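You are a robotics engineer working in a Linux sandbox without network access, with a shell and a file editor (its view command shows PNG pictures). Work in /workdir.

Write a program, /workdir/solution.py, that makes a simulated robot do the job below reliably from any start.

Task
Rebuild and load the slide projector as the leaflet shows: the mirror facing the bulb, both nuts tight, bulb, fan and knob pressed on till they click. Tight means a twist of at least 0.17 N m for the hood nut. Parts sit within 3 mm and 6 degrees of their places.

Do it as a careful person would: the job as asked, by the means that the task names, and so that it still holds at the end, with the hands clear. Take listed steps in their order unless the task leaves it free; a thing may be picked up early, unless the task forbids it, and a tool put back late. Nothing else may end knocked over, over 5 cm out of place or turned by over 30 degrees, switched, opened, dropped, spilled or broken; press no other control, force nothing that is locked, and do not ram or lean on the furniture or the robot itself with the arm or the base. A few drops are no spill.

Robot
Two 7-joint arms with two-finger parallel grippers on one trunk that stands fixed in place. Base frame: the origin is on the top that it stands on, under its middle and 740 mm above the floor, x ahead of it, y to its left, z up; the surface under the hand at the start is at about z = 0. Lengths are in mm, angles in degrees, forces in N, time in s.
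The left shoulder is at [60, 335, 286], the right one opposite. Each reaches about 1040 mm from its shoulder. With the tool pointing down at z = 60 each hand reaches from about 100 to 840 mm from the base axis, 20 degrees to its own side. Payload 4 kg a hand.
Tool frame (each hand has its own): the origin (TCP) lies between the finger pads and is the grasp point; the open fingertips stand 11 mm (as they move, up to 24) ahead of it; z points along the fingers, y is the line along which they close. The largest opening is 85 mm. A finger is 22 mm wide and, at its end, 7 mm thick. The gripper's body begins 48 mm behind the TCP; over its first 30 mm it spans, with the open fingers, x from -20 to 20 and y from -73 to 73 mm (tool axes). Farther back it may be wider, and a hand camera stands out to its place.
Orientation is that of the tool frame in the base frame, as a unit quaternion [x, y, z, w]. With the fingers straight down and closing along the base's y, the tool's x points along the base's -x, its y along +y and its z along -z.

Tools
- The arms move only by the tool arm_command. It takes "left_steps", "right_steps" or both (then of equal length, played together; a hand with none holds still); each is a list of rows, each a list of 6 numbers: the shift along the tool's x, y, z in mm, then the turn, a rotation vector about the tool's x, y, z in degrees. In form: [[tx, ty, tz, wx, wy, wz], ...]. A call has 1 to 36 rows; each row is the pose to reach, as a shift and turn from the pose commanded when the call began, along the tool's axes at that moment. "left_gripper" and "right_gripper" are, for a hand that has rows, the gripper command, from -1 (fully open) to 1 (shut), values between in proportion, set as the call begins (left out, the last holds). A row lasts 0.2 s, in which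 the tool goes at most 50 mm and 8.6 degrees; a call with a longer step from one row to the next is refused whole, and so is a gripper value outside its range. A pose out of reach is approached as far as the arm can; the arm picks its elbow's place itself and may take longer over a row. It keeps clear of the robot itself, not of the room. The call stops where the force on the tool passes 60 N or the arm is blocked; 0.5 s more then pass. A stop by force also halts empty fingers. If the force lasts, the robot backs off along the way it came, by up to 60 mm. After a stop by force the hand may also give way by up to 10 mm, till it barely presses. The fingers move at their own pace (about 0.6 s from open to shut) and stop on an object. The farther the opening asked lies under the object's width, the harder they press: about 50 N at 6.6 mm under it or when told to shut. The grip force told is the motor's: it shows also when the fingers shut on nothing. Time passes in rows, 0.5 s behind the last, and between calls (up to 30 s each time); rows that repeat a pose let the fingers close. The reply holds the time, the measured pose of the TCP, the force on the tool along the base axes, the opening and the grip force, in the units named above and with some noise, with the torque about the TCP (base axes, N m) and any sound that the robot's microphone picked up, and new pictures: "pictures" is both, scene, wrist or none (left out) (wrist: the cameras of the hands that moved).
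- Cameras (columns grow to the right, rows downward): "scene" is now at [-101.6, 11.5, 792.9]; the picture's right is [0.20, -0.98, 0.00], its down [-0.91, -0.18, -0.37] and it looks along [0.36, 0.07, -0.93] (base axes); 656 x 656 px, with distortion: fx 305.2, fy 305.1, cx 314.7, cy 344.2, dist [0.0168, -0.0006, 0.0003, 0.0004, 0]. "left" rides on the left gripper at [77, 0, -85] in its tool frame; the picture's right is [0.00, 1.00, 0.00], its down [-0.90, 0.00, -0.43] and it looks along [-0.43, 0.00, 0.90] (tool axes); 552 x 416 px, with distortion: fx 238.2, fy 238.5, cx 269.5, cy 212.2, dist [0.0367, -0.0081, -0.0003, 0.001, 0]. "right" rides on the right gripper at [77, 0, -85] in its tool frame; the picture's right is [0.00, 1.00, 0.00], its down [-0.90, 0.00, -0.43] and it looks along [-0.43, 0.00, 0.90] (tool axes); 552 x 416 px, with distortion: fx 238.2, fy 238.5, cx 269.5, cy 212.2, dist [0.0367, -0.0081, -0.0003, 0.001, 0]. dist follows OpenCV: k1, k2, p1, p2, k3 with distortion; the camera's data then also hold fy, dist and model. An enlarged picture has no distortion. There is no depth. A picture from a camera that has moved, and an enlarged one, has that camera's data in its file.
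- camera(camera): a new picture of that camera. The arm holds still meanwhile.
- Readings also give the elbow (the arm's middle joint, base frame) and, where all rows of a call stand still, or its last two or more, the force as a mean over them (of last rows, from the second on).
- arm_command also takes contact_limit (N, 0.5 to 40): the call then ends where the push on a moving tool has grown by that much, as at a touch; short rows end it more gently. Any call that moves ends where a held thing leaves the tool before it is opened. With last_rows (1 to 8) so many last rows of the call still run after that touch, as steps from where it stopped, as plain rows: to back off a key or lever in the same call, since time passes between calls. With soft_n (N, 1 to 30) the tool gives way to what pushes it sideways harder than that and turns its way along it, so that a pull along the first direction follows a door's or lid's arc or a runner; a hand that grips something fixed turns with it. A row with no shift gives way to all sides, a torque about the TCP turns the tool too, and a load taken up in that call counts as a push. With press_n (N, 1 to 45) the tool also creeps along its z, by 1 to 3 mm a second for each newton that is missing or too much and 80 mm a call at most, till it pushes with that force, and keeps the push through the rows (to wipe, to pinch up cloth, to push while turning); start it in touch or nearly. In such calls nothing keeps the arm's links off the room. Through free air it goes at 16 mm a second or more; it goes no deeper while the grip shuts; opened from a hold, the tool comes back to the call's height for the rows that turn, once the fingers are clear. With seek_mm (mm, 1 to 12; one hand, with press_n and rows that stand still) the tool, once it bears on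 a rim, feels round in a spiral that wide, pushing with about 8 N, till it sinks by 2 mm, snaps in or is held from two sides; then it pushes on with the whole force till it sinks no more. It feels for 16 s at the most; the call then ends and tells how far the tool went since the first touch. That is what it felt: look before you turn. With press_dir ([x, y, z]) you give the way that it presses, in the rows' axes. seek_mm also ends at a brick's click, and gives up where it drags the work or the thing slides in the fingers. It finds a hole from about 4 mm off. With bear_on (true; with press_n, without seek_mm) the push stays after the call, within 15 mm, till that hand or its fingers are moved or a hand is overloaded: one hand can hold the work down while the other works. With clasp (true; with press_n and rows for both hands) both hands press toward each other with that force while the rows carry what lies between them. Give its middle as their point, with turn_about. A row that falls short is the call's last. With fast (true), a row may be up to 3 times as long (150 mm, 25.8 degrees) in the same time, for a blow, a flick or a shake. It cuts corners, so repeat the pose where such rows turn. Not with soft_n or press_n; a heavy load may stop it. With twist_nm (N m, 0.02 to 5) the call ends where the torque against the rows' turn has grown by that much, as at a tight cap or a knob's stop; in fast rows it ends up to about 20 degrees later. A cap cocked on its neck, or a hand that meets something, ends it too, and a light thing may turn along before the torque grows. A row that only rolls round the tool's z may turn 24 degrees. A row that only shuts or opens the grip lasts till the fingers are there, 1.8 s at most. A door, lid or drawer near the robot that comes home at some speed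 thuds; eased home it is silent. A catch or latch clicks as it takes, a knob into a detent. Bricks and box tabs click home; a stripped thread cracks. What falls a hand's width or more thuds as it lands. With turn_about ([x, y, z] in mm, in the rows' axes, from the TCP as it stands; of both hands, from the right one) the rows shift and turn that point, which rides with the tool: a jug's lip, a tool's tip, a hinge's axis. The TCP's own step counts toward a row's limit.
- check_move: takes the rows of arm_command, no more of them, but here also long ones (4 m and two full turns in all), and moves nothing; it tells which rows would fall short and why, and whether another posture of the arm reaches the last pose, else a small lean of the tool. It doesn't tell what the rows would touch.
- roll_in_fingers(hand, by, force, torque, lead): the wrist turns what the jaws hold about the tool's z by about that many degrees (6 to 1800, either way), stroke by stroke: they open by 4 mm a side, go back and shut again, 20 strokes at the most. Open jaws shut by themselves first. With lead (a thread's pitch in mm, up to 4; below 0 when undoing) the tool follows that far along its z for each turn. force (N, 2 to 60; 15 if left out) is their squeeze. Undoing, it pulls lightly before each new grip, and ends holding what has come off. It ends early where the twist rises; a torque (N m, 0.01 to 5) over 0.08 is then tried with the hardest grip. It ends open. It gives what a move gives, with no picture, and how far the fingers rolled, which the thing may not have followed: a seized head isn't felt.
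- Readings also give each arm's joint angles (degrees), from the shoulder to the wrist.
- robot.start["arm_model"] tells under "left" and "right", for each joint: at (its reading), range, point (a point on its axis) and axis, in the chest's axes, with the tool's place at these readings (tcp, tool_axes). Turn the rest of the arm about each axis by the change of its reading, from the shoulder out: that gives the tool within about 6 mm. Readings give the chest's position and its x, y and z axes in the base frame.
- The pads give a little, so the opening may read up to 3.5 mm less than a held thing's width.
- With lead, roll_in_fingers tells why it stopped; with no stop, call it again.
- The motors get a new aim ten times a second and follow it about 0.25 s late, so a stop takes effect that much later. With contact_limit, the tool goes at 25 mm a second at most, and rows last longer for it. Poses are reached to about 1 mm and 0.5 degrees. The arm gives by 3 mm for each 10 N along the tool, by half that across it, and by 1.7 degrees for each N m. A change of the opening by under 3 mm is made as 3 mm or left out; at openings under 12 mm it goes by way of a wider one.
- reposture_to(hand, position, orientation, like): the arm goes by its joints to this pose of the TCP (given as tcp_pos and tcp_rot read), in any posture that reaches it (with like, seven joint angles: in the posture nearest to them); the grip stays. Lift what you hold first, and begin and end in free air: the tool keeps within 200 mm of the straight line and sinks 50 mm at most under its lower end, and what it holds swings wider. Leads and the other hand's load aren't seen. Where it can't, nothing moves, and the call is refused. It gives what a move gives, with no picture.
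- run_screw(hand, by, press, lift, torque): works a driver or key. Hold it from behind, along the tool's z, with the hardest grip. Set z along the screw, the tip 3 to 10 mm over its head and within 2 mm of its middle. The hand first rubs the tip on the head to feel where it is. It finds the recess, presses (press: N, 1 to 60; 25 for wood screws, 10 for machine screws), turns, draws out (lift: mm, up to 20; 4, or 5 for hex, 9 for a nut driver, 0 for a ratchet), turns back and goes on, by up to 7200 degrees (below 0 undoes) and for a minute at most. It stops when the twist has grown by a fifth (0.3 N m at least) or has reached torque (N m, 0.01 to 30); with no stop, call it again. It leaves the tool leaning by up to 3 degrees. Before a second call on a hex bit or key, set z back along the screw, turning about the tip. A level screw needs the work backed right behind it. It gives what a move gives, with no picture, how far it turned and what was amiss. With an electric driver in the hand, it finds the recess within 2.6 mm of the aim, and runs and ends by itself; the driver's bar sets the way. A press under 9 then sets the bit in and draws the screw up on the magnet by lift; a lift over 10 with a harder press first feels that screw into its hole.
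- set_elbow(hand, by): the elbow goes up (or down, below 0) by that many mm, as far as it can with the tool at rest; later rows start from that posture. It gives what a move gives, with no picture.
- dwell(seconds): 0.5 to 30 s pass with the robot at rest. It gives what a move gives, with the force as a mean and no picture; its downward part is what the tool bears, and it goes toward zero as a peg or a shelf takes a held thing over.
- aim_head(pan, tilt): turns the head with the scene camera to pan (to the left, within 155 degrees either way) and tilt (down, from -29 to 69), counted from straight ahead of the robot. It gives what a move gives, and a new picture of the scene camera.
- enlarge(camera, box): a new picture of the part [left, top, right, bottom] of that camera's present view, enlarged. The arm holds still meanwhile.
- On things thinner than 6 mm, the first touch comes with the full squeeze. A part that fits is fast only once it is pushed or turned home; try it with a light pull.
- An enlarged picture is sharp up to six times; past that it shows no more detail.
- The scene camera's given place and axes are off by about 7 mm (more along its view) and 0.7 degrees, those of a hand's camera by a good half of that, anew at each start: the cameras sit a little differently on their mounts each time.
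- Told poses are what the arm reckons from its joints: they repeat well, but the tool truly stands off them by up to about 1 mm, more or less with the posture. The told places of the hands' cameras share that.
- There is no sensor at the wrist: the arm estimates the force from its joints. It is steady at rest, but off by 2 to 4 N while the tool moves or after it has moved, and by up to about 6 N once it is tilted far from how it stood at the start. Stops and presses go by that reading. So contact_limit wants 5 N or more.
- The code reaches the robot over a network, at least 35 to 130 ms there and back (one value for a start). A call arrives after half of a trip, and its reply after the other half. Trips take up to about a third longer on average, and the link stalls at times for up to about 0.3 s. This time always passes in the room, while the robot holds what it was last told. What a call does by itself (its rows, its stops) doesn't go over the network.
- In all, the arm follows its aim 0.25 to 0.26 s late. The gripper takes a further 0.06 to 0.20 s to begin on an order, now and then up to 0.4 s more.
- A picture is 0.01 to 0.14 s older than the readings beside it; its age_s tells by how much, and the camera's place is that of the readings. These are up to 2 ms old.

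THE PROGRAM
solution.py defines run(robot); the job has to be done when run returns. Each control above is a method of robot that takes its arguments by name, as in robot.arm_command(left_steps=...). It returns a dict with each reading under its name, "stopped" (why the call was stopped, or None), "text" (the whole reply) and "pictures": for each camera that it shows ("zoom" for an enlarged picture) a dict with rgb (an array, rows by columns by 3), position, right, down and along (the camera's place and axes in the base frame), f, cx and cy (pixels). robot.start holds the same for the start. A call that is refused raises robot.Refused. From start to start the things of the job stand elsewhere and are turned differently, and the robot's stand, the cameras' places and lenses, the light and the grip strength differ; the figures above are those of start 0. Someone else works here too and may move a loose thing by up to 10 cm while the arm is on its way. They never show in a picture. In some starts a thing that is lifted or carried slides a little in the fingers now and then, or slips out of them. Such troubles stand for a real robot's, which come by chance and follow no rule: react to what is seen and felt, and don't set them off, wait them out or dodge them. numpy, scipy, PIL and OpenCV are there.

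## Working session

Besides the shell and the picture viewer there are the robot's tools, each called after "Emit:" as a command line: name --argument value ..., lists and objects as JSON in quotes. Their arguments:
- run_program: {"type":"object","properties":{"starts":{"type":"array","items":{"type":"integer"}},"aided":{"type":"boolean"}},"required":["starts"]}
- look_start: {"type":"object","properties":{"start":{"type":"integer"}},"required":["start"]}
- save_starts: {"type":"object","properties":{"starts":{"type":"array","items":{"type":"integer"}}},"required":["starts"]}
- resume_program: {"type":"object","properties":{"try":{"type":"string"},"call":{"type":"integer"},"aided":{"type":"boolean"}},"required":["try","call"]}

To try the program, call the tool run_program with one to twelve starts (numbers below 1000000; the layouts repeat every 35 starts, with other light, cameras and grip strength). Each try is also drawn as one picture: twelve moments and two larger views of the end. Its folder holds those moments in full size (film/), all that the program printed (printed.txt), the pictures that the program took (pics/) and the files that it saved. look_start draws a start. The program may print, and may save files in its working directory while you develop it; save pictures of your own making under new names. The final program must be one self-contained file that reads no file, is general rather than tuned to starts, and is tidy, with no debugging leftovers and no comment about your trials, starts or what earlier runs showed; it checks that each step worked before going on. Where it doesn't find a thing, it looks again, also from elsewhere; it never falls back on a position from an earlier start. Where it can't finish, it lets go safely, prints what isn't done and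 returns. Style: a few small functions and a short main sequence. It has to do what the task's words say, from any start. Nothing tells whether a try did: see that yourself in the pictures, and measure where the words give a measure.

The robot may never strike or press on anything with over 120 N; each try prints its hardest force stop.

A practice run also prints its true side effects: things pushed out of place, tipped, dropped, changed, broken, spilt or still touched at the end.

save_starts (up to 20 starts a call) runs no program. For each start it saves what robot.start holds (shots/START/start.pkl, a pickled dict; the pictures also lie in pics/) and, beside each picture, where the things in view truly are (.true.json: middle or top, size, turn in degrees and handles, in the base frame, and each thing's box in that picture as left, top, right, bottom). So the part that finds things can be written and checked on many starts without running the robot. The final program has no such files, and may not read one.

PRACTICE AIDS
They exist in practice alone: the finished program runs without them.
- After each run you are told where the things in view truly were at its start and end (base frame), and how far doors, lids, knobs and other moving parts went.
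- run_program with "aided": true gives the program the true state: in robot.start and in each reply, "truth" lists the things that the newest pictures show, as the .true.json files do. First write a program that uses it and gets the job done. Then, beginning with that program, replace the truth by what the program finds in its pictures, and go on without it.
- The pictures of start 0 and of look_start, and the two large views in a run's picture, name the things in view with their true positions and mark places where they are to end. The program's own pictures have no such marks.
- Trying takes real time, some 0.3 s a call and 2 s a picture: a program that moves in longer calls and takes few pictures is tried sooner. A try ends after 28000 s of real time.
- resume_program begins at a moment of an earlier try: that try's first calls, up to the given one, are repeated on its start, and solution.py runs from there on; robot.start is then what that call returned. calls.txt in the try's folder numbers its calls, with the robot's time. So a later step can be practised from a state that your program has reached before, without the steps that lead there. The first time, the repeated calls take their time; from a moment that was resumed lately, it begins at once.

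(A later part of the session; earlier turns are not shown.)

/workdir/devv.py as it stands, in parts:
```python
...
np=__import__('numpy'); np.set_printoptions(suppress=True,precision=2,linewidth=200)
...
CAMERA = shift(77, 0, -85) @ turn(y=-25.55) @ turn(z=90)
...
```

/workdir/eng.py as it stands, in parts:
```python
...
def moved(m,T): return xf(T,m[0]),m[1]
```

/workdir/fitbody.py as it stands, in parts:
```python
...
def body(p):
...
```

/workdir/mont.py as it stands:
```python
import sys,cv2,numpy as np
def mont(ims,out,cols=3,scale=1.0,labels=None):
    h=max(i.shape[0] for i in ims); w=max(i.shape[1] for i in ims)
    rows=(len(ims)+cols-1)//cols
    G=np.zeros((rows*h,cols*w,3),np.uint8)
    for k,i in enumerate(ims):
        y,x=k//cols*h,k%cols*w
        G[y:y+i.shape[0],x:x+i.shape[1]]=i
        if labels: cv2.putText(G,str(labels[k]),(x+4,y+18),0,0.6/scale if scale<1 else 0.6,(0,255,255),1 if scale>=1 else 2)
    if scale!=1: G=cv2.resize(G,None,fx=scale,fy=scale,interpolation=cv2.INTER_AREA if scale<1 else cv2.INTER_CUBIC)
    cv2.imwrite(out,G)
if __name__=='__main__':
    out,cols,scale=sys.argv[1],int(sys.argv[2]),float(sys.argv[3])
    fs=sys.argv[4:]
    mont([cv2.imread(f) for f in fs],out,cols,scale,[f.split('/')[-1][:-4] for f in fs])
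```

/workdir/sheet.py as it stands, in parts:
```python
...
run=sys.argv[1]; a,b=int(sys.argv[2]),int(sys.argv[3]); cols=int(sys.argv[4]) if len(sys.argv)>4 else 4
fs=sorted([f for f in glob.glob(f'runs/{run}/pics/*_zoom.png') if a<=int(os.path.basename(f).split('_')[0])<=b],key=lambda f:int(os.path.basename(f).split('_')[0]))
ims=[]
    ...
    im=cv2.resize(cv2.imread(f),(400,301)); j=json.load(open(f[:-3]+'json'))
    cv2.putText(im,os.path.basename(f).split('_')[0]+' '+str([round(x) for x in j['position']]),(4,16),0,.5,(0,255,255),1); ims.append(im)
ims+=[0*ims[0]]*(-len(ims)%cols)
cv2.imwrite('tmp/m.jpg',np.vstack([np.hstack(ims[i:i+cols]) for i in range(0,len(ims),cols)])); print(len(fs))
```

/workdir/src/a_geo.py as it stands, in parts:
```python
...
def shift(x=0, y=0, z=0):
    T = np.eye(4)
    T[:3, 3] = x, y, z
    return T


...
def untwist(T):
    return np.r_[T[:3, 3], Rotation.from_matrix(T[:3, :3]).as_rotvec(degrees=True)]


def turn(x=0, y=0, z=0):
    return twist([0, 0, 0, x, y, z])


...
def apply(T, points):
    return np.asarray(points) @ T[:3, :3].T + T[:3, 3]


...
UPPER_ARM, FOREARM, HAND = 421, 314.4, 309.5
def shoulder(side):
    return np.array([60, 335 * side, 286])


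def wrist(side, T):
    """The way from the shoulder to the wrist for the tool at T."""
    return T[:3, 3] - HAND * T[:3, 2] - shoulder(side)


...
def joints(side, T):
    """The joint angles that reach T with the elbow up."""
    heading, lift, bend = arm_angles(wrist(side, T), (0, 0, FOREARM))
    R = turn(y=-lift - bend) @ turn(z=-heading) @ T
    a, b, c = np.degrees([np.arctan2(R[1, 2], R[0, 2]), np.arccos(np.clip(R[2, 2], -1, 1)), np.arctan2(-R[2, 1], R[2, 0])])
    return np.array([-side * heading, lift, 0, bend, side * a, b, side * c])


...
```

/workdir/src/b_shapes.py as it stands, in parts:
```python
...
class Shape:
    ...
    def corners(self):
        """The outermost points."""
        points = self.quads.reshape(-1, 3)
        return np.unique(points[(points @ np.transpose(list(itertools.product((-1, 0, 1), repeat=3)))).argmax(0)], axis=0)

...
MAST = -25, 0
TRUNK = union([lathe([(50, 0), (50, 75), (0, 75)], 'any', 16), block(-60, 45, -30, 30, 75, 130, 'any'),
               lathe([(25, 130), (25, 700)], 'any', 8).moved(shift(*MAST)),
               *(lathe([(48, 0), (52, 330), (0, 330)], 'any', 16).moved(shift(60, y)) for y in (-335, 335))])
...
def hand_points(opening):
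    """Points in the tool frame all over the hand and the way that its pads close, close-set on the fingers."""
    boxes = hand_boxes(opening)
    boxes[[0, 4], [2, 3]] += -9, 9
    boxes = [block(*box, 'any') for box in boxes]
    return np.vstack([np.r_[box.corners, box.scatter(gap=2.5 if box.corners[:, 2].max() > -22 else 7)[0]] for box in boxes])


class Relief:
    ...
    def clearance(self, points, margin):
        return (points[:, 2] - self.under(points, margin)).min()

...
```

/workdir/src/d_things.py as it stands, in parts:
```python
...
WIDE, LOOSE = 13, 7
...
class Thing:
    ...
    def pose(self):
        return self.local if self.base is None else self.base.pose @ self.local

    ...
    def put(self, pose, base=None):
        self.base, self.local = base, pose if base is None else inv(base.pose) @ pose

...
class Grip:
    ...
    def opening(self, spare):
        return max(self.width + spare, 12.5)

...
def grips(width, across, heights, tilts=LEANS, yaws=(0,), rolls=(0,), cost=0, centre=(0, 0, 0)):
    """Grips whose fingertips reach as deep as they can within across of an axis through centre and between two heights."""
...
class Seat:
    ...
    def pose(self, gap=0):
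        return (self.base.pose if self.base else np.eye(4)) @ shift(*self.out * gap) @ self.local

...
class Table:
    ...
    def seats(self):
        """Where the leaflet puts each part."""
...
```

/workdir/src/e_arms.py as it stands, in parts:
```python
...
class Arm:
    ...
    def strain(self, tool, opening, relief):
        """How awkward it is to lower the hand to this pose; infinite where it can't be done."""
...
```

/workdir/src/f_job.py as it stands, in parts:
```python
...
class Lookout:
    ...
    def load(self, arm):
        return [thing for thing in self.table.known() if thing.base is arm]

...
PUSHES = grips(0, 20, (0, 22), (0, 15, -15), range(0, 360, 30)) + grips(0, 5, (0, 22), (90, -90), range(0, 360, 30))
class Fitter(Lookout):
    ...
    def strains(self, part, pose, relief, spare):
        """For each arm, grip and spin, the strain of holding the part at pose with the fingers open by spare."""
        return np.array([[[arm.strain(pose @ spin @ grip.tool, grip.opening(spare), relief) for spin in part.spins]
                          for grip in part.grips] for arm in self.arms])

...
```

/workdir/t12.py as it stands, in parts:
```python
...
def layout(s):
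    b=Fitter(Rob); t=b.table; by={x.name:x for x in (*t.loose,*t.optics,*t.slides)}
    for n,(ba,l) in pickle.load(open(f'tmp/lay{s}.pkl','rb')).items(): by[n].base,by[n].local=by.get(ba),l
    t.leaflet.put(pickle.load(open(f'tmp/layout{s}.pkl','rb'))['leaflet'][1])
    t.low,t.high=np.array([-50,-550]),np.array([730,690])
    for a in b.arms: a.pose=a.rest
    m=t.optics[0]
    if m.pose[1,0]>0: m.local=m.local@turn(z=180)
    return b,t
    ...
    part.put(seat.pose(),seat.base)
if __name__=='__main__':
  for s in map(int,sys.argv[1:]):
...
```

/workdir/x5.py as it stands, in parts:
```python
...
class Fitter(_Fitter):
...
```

```bash
cd /workdir; python3 - <<'EOF'
import pickle
for s in range(24,30):
    st=pickle.load(open(f'runs/043_start{s+35}/state_ready.pkl','rb'))
    pickle.dump(st['things'],open(f'tmp/lay{s}.pkl','wb')); pickle.dump(st['things'],open(f'tmp/layout{s}.pkl','wb')); print(s,st['low'],st['high'])
EOF
sed -i 's/    if m.pose\[1,0\]>0: m.local=m.local@turn(z=180)/    if s<24 and m.pose[1,0]>0: m.local=m.local@turn(z=180)/' t12.py
OMP_NUM_THREADS=1 python3 t12.py 24 25 26 27 28 29; cat > t62.py <<'EOF'
from t12 import *
s=int(sys.argv[1]); b,t=layout(s)
for part,seat in t.seats.items():
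    if part is t.lens: break
    part.put(seat.pose(),seat.base)
relief=t.relief([part])
print('lens',untwist(part.pose).round(), 'seat',untwist(seat.pose(seat.entry)).round())
F=b.strains(part,part.pose,relief,WIDE); A=b.strains(part,seat.pose(seat.short),relief,LOOSE); B=b.strains(part,seat.pose(seat.entry),relief,LOOSE)
for n,X in (('first',F),('short',A),('entry',B),('both',np.maximum(A,B))): print(n,'\n',X.min(2).round(0))
for arm in b.arms:
  for gi,g in enumerate(part.grips):
    for spin in part.spins:
        tool=seat.pose(seat.entry)@spin@g.tool
        if tool[2,2]<-.35 and abs(tool[2,1])<.1:
            own, hand = shoulder(arm.side)[:2], np.linspace(*apply(tool, [[0, 0, -HAND], [0, 0, -90]])[:, :2], 10)
            links=np.r_[np.linspace(own, hand[0], 30), hand]; pts=apply(tool,hand_points(54))
            print(arm.name,gi,tool[:3,3].round(),tool[:3,2].round(2),tool[:3,0].round(1),'mast',round(norm(links-MAST,axis=1).min()),'wr',round(norm(wrist(arm.side,tool))),joints(arm.side,tool).round(),'clear',[round(relief.clearance(pts,m)) for m in (0,8,19)])
EOF
python3 t62.py 28
```

```text
24 [ -60 -770] [730 400]
25 [ -70 -640] [730 600]
26 [ -60 -640] [740 590]
27 [ -70 -650] [730 600]
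28 [ -70 -540] [740 700]
29 [ -60 -550] [740 690]
24 [6, 6] fan:0.8l0 bulb:17.3r3* bulb:8.2r8 mirror:1.3r0 rear c:1.8r0 heat f:2.9l14 front :5.4l14 hood:0.2r0 rear n:1.6r0 front :1.5r0 knob:5.5r4 lens:10.5r2* lens:3.3l13 magazi:4.5r0 white :2.5r0 blue s:2.9r0 yellow:2.5r0 green :2.8r0 red sl:2.5r0 orange:2.6r0 39
25 [6, 6] fan:2.0l2 bulb:13.7l0 mirror:6.8r33 rear c:9.7l20 heat f:8.3r18 front :7.2r11 hood:0.5l1 rear n:5.8l2 front :10.0r6 knob:2.6l1 lens:3.0r13 magazi:4.8r0 white :4.2l1 blue s:2.4l0 yellow:4.0r2 green :2.8l0 red sl:7.1l1 orange:3.7l0 35
26 [6, 6] fan:0.1l0 bulb:10.2l9 mirror:2.9r29 rear c:4.9r16 heat f:3.8r16 front :6.0r14 hood:2.4l4 rear n:1.5l0 front :5.2l2 knob:2.3r0 lens:5.7l4 magazi:5.9r0 white :4.5r2 blue s:3.2l0 yellow:4.0r2 green :3.3r2 red sl:7.7r4 orange:3.6r2 25
27 [6, 6] fan:0.9r0 bulb:18.5r11* bulb:10.3r7 mirror:5.1r33 rear c:6.7l18 heat f:5.7r16 front :6.5r16 hood:2.1l4 rear n:2.5r2 front :1.5r0 knob:1.5r0 lens:4.9r13 magazi:4.5l0 white :3.1l0 blue s:2.4l0 yellow:5.2r4 green :2.4l0 red sl:5.9l1 orange:2.4l0 36
28 [6, 6] fan:5.1r2 bulb:16.9r11* bulb:11.5l8 mirror:2.2l4 rear c:2.2l0 heat f:2.9l14 front :6.1l16 hood:1.5l4 rear n:1.7l0 front :1.5r0 knob:1.7r0 lens:14.2r5 magazi:7.8l0 white :2.3l0 blue s:2.4l0 yellow:3.6l0 green :2.4l0 red sl:2.8l0 orange:2.4l0 51
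29 [6, 6] fan:0.6l0 bulb:16.0r8 mirror:2.8r2 rear c:2.8l2 heat f:3.6l16 front :6.0l16 hood:1.6l5 rear n:1.5r2 front :2.7l2 knob:1.5r0 lens:4.0r13 magazi:4.3l0 white :2.3l0 blue s:2.4l0 yellow:3.1l0 green :2.4l0 red sl:2.4l0 orange:2.4l0 25
lens [ 592. -249.   23.  -71.  -62.  -77.] seat [  91.   78.   65. -120.   15.  120.]
first 
 [[inf inf inf inf inf inf inf inf inf inf inf inf 13.  8. inf inf inf inf]
 [inf inf inf inf inf  2.  4.  7. 10. inf inf inf  6.  1.  1.  2.  4. inf]]
short 
 [[inf inf inf  6.  3. 50. inf inf inf inf inf 19.  7.  2. inf inf inf inf]
 [inf inf inf 10.  3. 12. inf inf inf inf inf inf 10.  3. inf inf inf inf]]
entry 
 [[14. inf inf inf inf inf  7.  8. inf 17. inf inf inf inf inf  3. inf inf]
 [inf inf inf inf 15. 10.  5.  7. inf inf inf inf inf inf 10.  3. inf inf]]
both 
 [[inf inf inf inf inf inf inf inf inf inf inf inf inf inf inf inf inf inf]
 [inf inf inf inf 15. 12. inf inf inf inf inf inf inf inf inf inf inf inf]]
left 0 [56. 87. 77.] [ 0.8  -0.2  -0.57] [-0.6  0.1 -0.8] mast 105 wr 314 [143.  48.   0. 132.  51.  55.   0.] clear [-54, -58, -624]
left 1 [57. 87. 79.] [ 0.62 -0.15 -0.77] [-0.7  0.2 -0.6] mast 104 wr 282 [134.  36.   0. 138.  54.  44.   8.] clear [-44, -49, -614]
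left 2 [60. 86. 79.] [ 0.41 -0.1  -0.91] [-0.9  0.2 -0.4] mast 104 wr 262 [120.  25.   0. 142.  52.  31.  25.] clear [-35, -42, -589]
left 3 [64. 85. 79.] [ 0.2  -0.05 -0.98] [-0.9  0.2 -0.2] mast 104 wr 260 [104.  20.   0. 142.  35.  21.  57.] clear [-34, -38, -538]
left 4 [68. 84. 77.] [ 0. -0. -1.] [-1.   0.2 -0. ] mast 125 wr 271 [ 88.  20.   0. 140.   0.  20. 106.] clear [-35, -35, -67]
left 5 [72. 83. 79.] [-0.2   0.05 -0.98] [-0.9  0.2  0.2] mast 140 wr 294 [ 74.  23.   0. 136. -22.  29. 139.] clear [-30, -32, -64]
left 6 [76. 82. 79.] [-0.41  0.1  -0.91] [-0.9  0.2  0.4] mast 156 wr 327 [ 63.  29.   0. 130. -29.  42. 156.] clear [40, -18, -60]
left 7 [79. 81. 79.] [-0.62  0.15 -0.77] [-0.7  0.2  0.6] mast 174 wr 370 [ 55.  39.   0. 122. -31.  56. 165.] clear [17, 7, -57]
left 8 [81. 81. 77.] [-0.79  0.2  -0.57] [-0.6  0.1  0.8] mast 188 wr 414 [ 50.  50.   0. 113. -31.  69. 170.] clear [-14, -19, -26]
left 9 [56. 87. 77.] [ 0.8  -0.2  -0.57] [ 0.6 -0.1  0.8] mast 105 wr 314 [ 143.   48.    0.  132.   51.   55. -180.] clear [-54, -58, -624]
left 10 [57. 87. 79.] [ 0.62 -0.15 -0.77] [ 0.7 -0.2  0.6] mast 104 wr 282 [ 134.   36.    0.  138.   54.   44. -172.] clear [-44, -49, -614]
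left 11 [60. 86. 79.] [ 0.41 -0.1  -0.91] [ 0.9 -0.2  0.4] mast 104 wr 262 [ 120.   25.    0.  142.   52.   31. -155.] clear [-35, -42, -595]
left 12 [64. 85. 79.] [ 0.2  -0.05 -0.98] [ 0.9 -0.2  0.2] mast 104 wr 260 [ 104.   20.    0.  142.   35.   21. -123.] clear [-33, -38, -538]
left 13 [68. 84. 77.] [ 0. -0. -1.] [ 1.  -0.2  0. ] mast 125 wr 271 [ 88.  20.   0. 140.   0.  20. -74.] clear [-34, -35, -67]
left 14 [72. 83. 79.] [-0.2   0.05 -0.98] [ 0.9 -0.2 -0.2] mast 140 wr 294 [ 74.  23.   0. 136. -22.  29. -41.] clear [-30, -31, -64]
left 15 [76. 82. 79.] [-0.41  0.1  -0.91] [ 0.9 -0.2 -0.4] mast 156 wr 327 [ 63.  29.   0. 130. -29.  42. -24.] clear [8, -18, -60]
left 16 [79. 81. 79.] [-0.62  0.15 -0.77] [ 0.7 -0.2 -0.6] mast 174 wr 370 [ 55.  39.   0. 122. -31.  56. -15.] clear [-25, -25, -58]
left 17 [81. 81. 77.] [-0.79  0.2  -0.57] [ 0.6 -0.1 -0.8] mast 188 wr 414 [ 50.  50.   0. 113. -31.  69. -10.] clear [-60, -60, -74]
right 0 [56. 87. 77.] [ 0.8  -0.2  -0.57] [-0.6  0.1 -0.8] mast 79 wr 545 [117.  58.   0.  85.  38.  82.  27.] clear [-54, -58, -624]
right 1 [57. 87. 79.] [ 0.62 -0.15 -0.77] [-0.7  0.2 -0.6] mast 51 wr 510 [113.  49.   0.  94.  34.  68.  32.] clear [-44, -49, -614]
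right 2 [60. 86. 79.] [ 0.41 -0.1  -0.91] [-0.9  0.2 -0.4] mast 10 wr 476 [106.  41.   0. 101.  27.  55.  42.] clear [-35, -42, -589]
right 3 [64. 85. 79.] [ 0.2  -0.05 -0.98] [-0.9  0.2 -0.2] mast 40 wr 450 [ 98.  36.   0. 106.  16.  44.  56.] clear [-34, -38, -538]
right 4 [68. 84. 77.] [ 0. -0. -1.] [-1.   0.2 -0. ] mast 92 wr 431 [ 89.  33.   0. 110.   0.  37.  77.] clear [-35, -35, -67]
right 5 [72. 83. 79.] [-0.2   0.05 -0.98] [-0.9  0.2  0.2] mast 140 wr 420 [ 79.  33.   0. 112. -21.  36. 103.] clear [-30, -32, -64]
right 6 [76. 82. 79.] [-0.41  0.1  -0.91] [-0.9  0.2  0.4] mast 156 wr 418 [ 70.  36.   0. 113. -39.  42. 128.] clear [40, -18, -60]
right 7 [79. 81. 79.] [-0.62  0.15 -0.77] [-0.7  0.2  0.6] mast 174 wr 426 [ 60.  42.   0. 111. -51.  53. 147.] clear [17, 7, -57]
right 8 [81. 81. 77.] [-0.79  0.2  -0.57] [-0.6  0.1  0.8] mast 188 wr 445 [ 53.  52.   0. 107. -56.  65. 158.] clear [-14, -19, -26]
right 9 [56. 87. 77.] [ 0.8  -0.2  -0.57] [ 0.6 -0.1  0.8] mast 79 wr 545 [ 117.   58.    0.   85.   38.   82. -153.] clear [-54, -58, -624]
right 10 [57. 87. 79.] [ 0.62 -0.15 -0.77] [ 0.7 -0.2  0.6] mast 51 wr 510 [ 113.   49.    0.   94.   34.   68. -148.] clear [-44, -49, -614]
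right 11 [60. 86. 79.] [ 0.41 -0.1  -0.91] [ 0.9 -0.2  0.4] mast 10 wr 476 [ 106.   41.    0.  101.   27.   55. -138.] clear [-35, -42, -595]
right 12 [64. 85. 79.] [ 0.2  -0.05 -0.98] [ 0.9 -0.2  0.2] mast 40 wr 450 [  98.   36.    0.  106.   16.   44. -124.] clear [-33, -38, -538]
right 13 [68. 84. 77.] [ 0. -0. -1.] [ 1.  -0.2  0. ] mast 92 wr 431 [  89.   33.    0.  110.    0.   37. -103.] clear [-34, -35, -67]
right 14 [72. 83. 79.] [-0.2   0.05 -0.98] [ 0.9 -0.2 -0.2] mast 140 wr 420 [ 79.  33.   0. 112. -21.  36. -77.] clear [-30, -31, -64]
right 15 [76. 82. 79.] [-0.41  0.1  -0.91] [ 0.9 -0.2 -0.4] mast 156 wr 418 [ 70.  36.   0. 113. -39.  42. -52.] clear [8, -18, -60]
right 16 [79. 81. 79.] [-0.62  0.15 -0.77] [ 0.7 -0.2 -0.6] mast 174 wr 426 [ 60.  42.   0. 111. -51.  53. -33.] clear [-25, -25, -58]
right 17 [81. 81. 77.] [-0.79  0.2  -0.57] [ 0.6 -0.1 -0.8] mast 188 wr 445 [ 53.  52.   0. 107. -56.  65. -22.] clear [-60, -60, -74]
```

```bash
cd /workdir; cat > t63.py <<'EOF'
from devv import *
import json,os
run=sys.argv[1]; st=pickle.load(open(f'runs/{run}/state_ready.pkl','rb')); out=[]
for f in sorted(glob.glob(f'runs/{run}/pics/*_zoom.png')):
    j=json.load(open(f[:-3]+'json')); T=np.eye(4); T[:3,:3]=np.transpose([j['right'],j['down'],j['along']]); T[:3,3]=j['position']
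    q=apply(inv(T),[0,0,70]); px=q[:2]/q[2]*j['f']+[j['cx'],j['cy']]
    if q[2]>0 and 30<px[0]<520 and 30<px[1]<400:
        im=cv2.imread(f); best_=None
        for h in ('left','right'):
            E=T@inv(CAMERA)@st['arms'][h][0]; o=cv2.resize(im,None,fx=1.4,fy=1.4,interpolation=cv2.INTER_CUBIC)
            if (h=='left')!=(j['position'][1]>0): continue
            S=TRUNK.moved(inv(E))
            for e,m in zip(S.edges,S.marked):
                if m and e[:,2].min()>20:
                    p=((e[:,:2]/e[:,2:]*j['f']+[j['cx'],j['cy']])*1.4).astype(int); cv2.line(o,tuple(p[0]),tuple(p[1]),(0,255,0),1)
            cv2.putText(o,os.path.basename(f)[:3]+str(np.round(j['position'])),(4,16),0,.5,(0,255,255),1); out.append(o)
print(len(out)); out=out[:4]; out+=[0*out[0]]*(4-len(out))
cv2.imwrite('tmp/m.jpg',np.vstack([np.hstack(out[:2]),np.hstack(out[2:])]))
EOF
python3 t63.py 043_start63
```

```text
3
```

View /workdir/tmp/m.jpg

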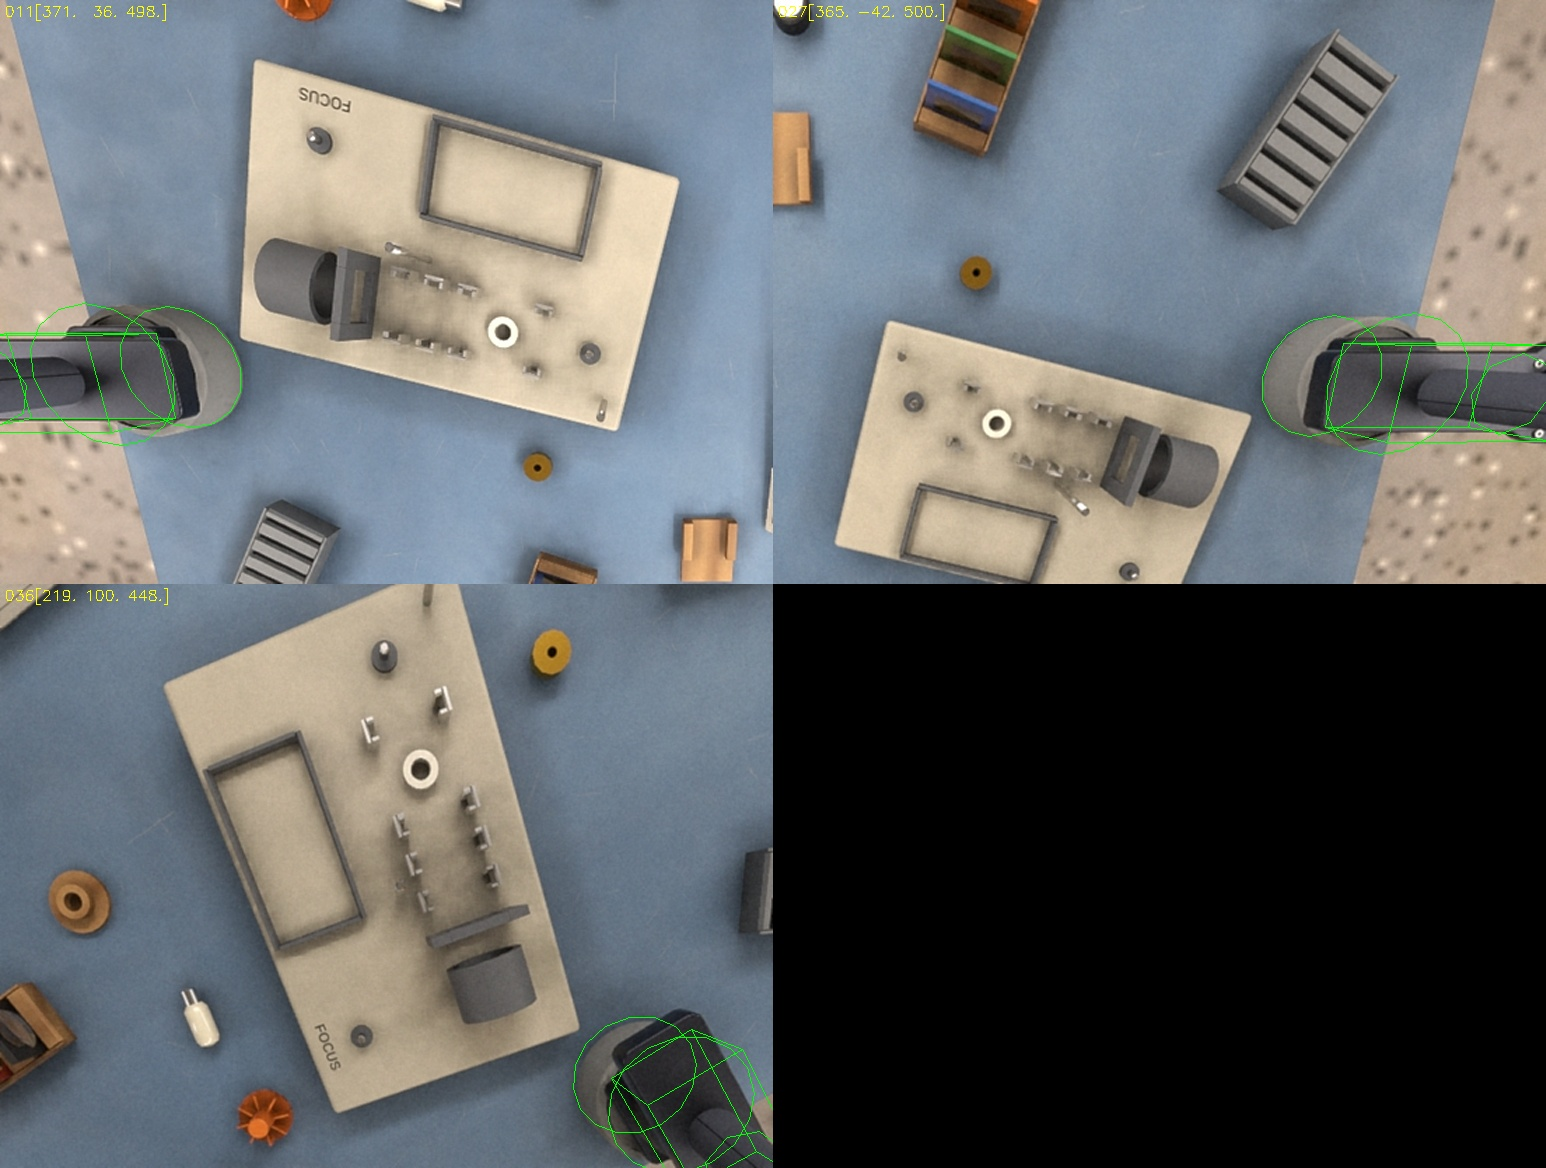

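```bash
cd /workdir; cat > t64.py <<'EOF'
# sweep of body poses: which seats have no good grip
from t12 import *
def pose_of(i):
    r=np.random.default_rng(i)
    yaw=r.choice([0,180,180,90,-90])+ (r.uniform(-15,15) if r.random()<.75 else r.uniform(-45,45))
    half=abs(np.cos(np.radians(yaw)))*150+abs(np.sin(np.radians(yaw)))*95
    x=min(half+r.uniform(72,150),495-half) if r.random()<.7 else r.uniform(half+80,495-half)
    y=r.uniform(-230,190) if r.random()<.5 else r.uniform(-60,120)
    return x,y,yaw,max(x+half+28,450)
def setup(i):
    x,y,yaw,lx=pose_of(i); b=Fitter(Rob); t=b.table
    t.body.put(shift(x,y)@turn(z=yaw)); t.leaflet.put(shift(lx,y-20)); t.low,t.high=np.array([-50,-550]),np.array([730,690])
    for a in b.arms: a.pose=a.rest
    return b,t
def least(values,enough):
    m=np.inf
    for v in values:
        m=min(m,v)
        if m<enough: break
    return m
if __name__=='__main__':
  for i in map(int,sys.argv[1:]) if len(sys.argv)!=3 else range(int(sys.argv[1]),int(sys.argv[2])):
    b,t=setup(i); out=[]
    for part,seat in t.seats.items():
        part.put(seat.pose(),seat.base); relief=t.relief([part]); gaps=[seat.short] if seat.upright else [seat.short,seat.entry]
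        def one(arm,g,sp):
            m=0
            for gap in gaps:
                m=max(m,arm.strain(seat.pose(gap)@sp@g.tool,g.opening(LOOSE),relief))
                if m==np.inf: break
            return m+g.cost
        m=least((one(arm,g,sp) for g in part.grips for arm in b.arms for sp in part.spins),12)
        if m>12: out.append(f'{part.name}:{m:.0f}')
        ways,frame=(grips(24.5, 11, (6.5, 30), [0], range(0, 360, 15)),part.pose) if seat.finish=='twist' else (PUSHES,part.pose@shift(z=part.shape.corners[:,2].max()))
        m=least((arm.strain(frame@g.tool,g.opening(WIDE),relief) for g in ways for arm in b.arms),12)
        if m>12: out.append(f'PRESS {part.name}:{m:.0f}')
    print(i,np.round(pose_of(i)[:3]),*out,flush=True)
EOF
time (OMP_NUM_THREADS=1 python3 t64.py 0 150 > tmp/t64a.txt 2>&1 &  OMP_NUM_THREADS=1 python3 t64.py 150 300 > tmp/t64b.txt 2>&1; wait); cat tmp/t64[ab].txt | wc -l; cat tmp/t64[ab].txt | grep ':' | cut -c1-170 | head -80
```

```text
300
28 [224. 138. 114.] lens:inf PRESS lens:inf
31 [ 283. -208.  185.] lens:14
37 [273. 182. -13.] PRESS rear nut:18
54 [246.  50. 167.] lens:inf
59 [ 250. -228.   56.] PRESS rear nut:inf
83 [204. 143.  94.] lens:inf
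92 [232. -54. 176.] lens:inf
125 [235.  82. 177.] lens:inf
128 [178. 106.  88.] lens:13
130 [ 240. -226.   84.] PRESS rear nut:inf
131 [230. 101. 181.] lens:inf
151 [ 220. -227.   96.] PRESS rear nut:inf
162 [237. -17. 184.] lens:inf
164 [242.  36. 176.] lens:20
185 [ 254. -220.  176.] lens:inf PRESS lens:12
196 [ 251. -197.  187.] lens:inf PRESS lens:13
204 [ 194. -205.  101.] PRESS rear nut:inf
210 [227.  14. 177.] lens:inf
212 [251. 188.  -1.] PRESS rear nut:inf
237 [ 346. -210.   81.] PRESS rear nut:inf
250 [241. -32. 167.] lens:inf
253 [248.  58. 167.] lens:13
256 [ 257. -137.  225.] lens:17
270 [235.  84. 179.] lens:inf
289 [ 252. -169.   84.] PRESS rear nut:17
297 [242. 146.  -6.] PRESS rear nut:13
real	7m46.176s
user	15m21.566s
sys	0m0.835s
```

```bash
cd /workdir; cat > t65.py <<'EOF'
from t64 import *
def table(b,t,gaps,G=None):
    part=t.lens; seat=t.seats[part]
    for p,s in t.seats.items():
        if p is part: break
        p.put(s.pose(),s.base)
    part.put(seat.pose(),seat.base); relief=t.relief([part]); out=[]
    for arm in b.arms:
        for gi,g in enumerate(G or part.grips):
            for si,sp in enumerate(part.spins):
                m=0
                for gap in gaps:
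                    m=max(m,arm.strain(seat.pose(gap)@sp@g.tool,g.opening(LOOSE),relief))
                    if m==np.inf: break
                if m<np.inf: out.append((round(float(m),1),arm.name[0],gi,si))
    return sorted(out)[:2]
if __name__=='__main__':
    for dx,dy in ((0,0),(1,0),(-1,0),(0,1),(0,-1),(-2,-2)):
        b,t=layout(28); t.body.put(shift(dx,dy)@t.body.pose); print(dx,dy,table(b,t,(2.5,48)),table(b,t,(16,48)),table(b,t,(22,48)))
    for i in (28,31,54,83,92,125,128,131,162,164,185,196,210,250,253,256,270):
        b,t=setup(i); print(i,np.round(pose_of(i)[:3]),table(b,t,(2.5,48)),table(b,t,(16,48)),table(b,t,(22,48)),table(b,t,(48,)))
EOF
OMP_NUM_THREADS=1 python3 t65.py; python3 - <<'EOF'
import pickle
s=pickle.load(open('/workdir/shots/28/start.pkl','rb'))
m=s['arm_model']['right']
print([j['range'] for j in (m['joints'] if 'joints' in m else m)])
EOF
```

```text
0 0 [(12.5, 'r', 5, 13), (14.9, 'r', 4, 13)] [(2.9, 'l', 15, 0), (3.1, 'r', 15, 0)] [(2.9, 'l', 15, 0), (3.1, 'r', 15, 0)]
1 0 [(12.5, 'r', 5, 13), (14.8, 'r', 4, 13)] [(2.9, 'l', 15, 0), (3.1, 'r', 15, 0)] [(2.9, 'l', 15, 0), (3.1, 'r', 15, 0)]
-1 0 [(12.5, 'r', 5, 13), (14.9, 'r', 4, 13)] [(2.9, 'l', 15, 0), (3.1, 'r', 15, 0)] [(2.9, 'l', 15, 0), (3.1, 'r', 15, 0)]
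0 1 [(10.9, 'r', 4, 13), (12.5, 'r', 5, 13)] [(2.9, 'l', 15, 0), (3.1, 'r', 15, 0)] [(2.9, 'l', 15, 0), (3.1, 'r', 15, 0)]
0 -1 [] [(2.9, 'l', 15, 0), (3.1, 'r', 15, 0)] [(2.9, 'l', 15, 0), (3.1, 'r', 15, 0)]
-2 -2 [] [(2.9, 'l', 15, 0), (3.1, 'r', 15, 0)] [(2.9, 'l', 15, 0), (3.1, 'r', 15, 0)]
28 [224. 138. 114.] [] [(7.3, 'r', 15, 0), (13.5, 'r', 6, 14)] [(7.3, 'r', 15, 0), (13.5, 'r', 6, 14)] [(7.3, 'r', 15, 0), (10.1, 'r', 15, 1)]
31 [ 283. -208.  185.] [(14.0, 'l', 14, 1), (24.4, 'l', 5, 13)] [(7.4, 'l', 15, 0), (12.3, 'l', 14, 1)] [(7.4, 'l', 15, 0), (12.3, 'l', 14, 1)] [(7.4, 'l', 15, 0), (8.4, 'l', 15, 1)]
54 [246.  50. 167.] [] [(3.0, 'l', 15, 0), (3.1, 'r', 15, 0)] [(3.0, 'l', 15, 0), (3.1, 'r', 15, 0)] [(3.0, 'l', 15, 0), (3.1, 'r', 15, 0)]
83 [204. 143.  94.] [] [(11.5, 'r', 6, 14), (12.8, 'l', 6, 14)] [(11.7, 'r', 6, 14), (12.9, 'l', 6, 14)] [(11.2, 'r', 6, 14), (12.8, 'l', 6, 14)]
92 [232. -54. 176.] [] [(3.0, 'l', 14, 0), (3.0, 'l', 15, 0)] [(3.0, 'l', 14, 0), (3.0, 'l', 15, 0)] [(2.0, 'l', 15, 0), (2.0, 'r', 15, 0)]
125 [235.  82. 177.] [] [(5.7, 'l', 15, 0), (5.8, 'r', 15, 0)] [(5.7, 'l', 15, 0), (5.8, 'r', 15, 0)] [(5.7, 'l', 15, 0), (5.8, 'r', 15, 0)]
128 [178. 106.  88.] [(12.6, 'l', 4, 14), (12.6, 'l', 13, 2)] [(9.9, 'r', 6, 13), (10.4, 'l', 14, 2)] [(9.4, 'r', 6, 13), (10.4, 'l', 14, 2)] [(8.1, 'l', 15, 1), (9.4, 'r', 6, 13)]
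131 [230. 101. 181.] [] [(3.1, 'l', 15, 0), (3.2, 'r', 15, 0)] [(3.1, 'l', 15, 0), (3.2, 'r', 15, 0)] [(3.1, 'l', 15, 0), (3.2, 'r', 15, 0)]
162 [237. -17. 184.] [] [(1.8, 'r', 14, 0), (1.9, 'l', 14, 0)] [(1.8, 'r', 14, 0), (1.9, 'l', 14, 0)] [(1.8, 'r', 14, 0), (1.9, 'l', 14, 0)]
164 [242.  36. 176.] [(19.6, 'r', 4, 14), (19.6, 'r', 13, 2)] [(3.4, 'l', 15, 0), (3.4, 'r', 15, 0)] [(3.4, 'l', 15, 0), (3.4, 'r', 15, 0)] [(3.4, 'l', 15, 0), (3.4, 'r', 15, 0)]
185 [ 254. -220.  176.] [] [(16.9, 'r', 6, 14), (52.3, 'l', 6, 14)] [(16.9, 'r', 6, 14), (52.3, 'l', 6, 14)] [(16.2, 'r', 7, 14), (16.9, 'r', 6, 14)]
196 [ 251. -197.  187.] [] [] [] [(18.6, 'r', 7, 14), (53.6, 'l', 7, 14)]
210 [227.  14. 177.] [] [] [] []
250 [241. -32. 167.] [] [(3.0, 'l', 14, 0), (3.0, 'l', 15, 0)] [(3.0, 'l', 14, 0), (3.0, 'l', 15, 0)] [(2.2, 'l', 15, 0), (2.2, 'r', 15, 0)]
253 [248.  58. 167.] [(12.6, 'r', 5, 13), (16.4, 'r', 14, 2)] [(3.0, 'l', 15, 0), (3.0, 'r', 15, 0)] [(3.0, 'l', 15, 0), (3.0, 'r', 15, 0)] [(2.0, 'l', 15, 0), (2.1, 'r', 15, 0)]
256 [ 257. -137.  225.] [(16.9, 'l', 13, 0), (18.2, 'l', 5, 11)] [(3.4, 'r', 15, 0), (3.5, 'l', 15, 0)] [(3.4, 'r', 15, 0), (3.5, 'l', 15, 0)] [(3.4, 'r', 15, 0), (3.5, 'l', 15, 0)]
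270 [235.  84. 179.] [] [(3.2, 'l', 15, 0), (3.2, 'r', 15, 0)] [(3.2, 'l', 15, 0), (3.2, 'r', 15, 0)] [(3.2, 'l', 15, 0), (3.2, 'r', 15, 0)]Traceback (most recent call last):
  File "<stdin>", line 4, in <module>
TypeError: string indices must be integers, not 'str'
```

```bash
cd /workdir; grep -h "^gap lens" runs/0[23][0-9]*/log.txt | awk '{print int($3+100.5)-100}' | sort -n | uniq -c | tr '\n' ';'; echo; for f in runs/03[5-9]*/log.txt; do awk '/^gap lens/{f=1} /checkpoint lens/{f=0} f&&/^press/{printf "%s:%s ",$2,$3}' $f; echo -n "| "; done; python3 - <<'EOF'
import pickle
s=pickle.load(open('/workdir/shots/28/start.pkl','rb'))
m=s['arm_model']['right']
print(type(m), list(m)[:10] if isinstance(m,dict) else m[0])
print([v['range'] for v in m.values() if isinstance(v,dict) and 'range' in v] if isinstance(m,dict) else '')
EOF
grep -h -o "q\[[^]]*\]" runs/03[5-9]*/log.txt | tr -d 'q[]' | awk '{if($4>m)m=$4} END{print "max j4",m}'
```

```text
      1 -4;      2 -3;      1 -2;      1 -1;     25 0;     20 1;      7 2;
8:-0.60 | 8:0.28 | 8:0.06 | 8:1.87 13:1.89 | 8:-3.46 | 8:0.31 | 8:-0.52 | 8:0.78 | 8:-0.02 | 8:1.41 | 8:0.84 | 8:-0.05 | 8:-0.21 | 8:1.71 13:1.70 | 8:0.13 | 8:0.22 | 8:-0.37 | 8:1.70 13:1.72 | 8:1.53 13:2.02 | | 8:0.79 | 8:0.86 | 8:0.85 | 8:0.85 | 8:0.21 | <class 'dict'> ['at', 'range', 'point', 'axis', 'slides', 'tcp', 'tool_axes']
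[]
max j4 144
```

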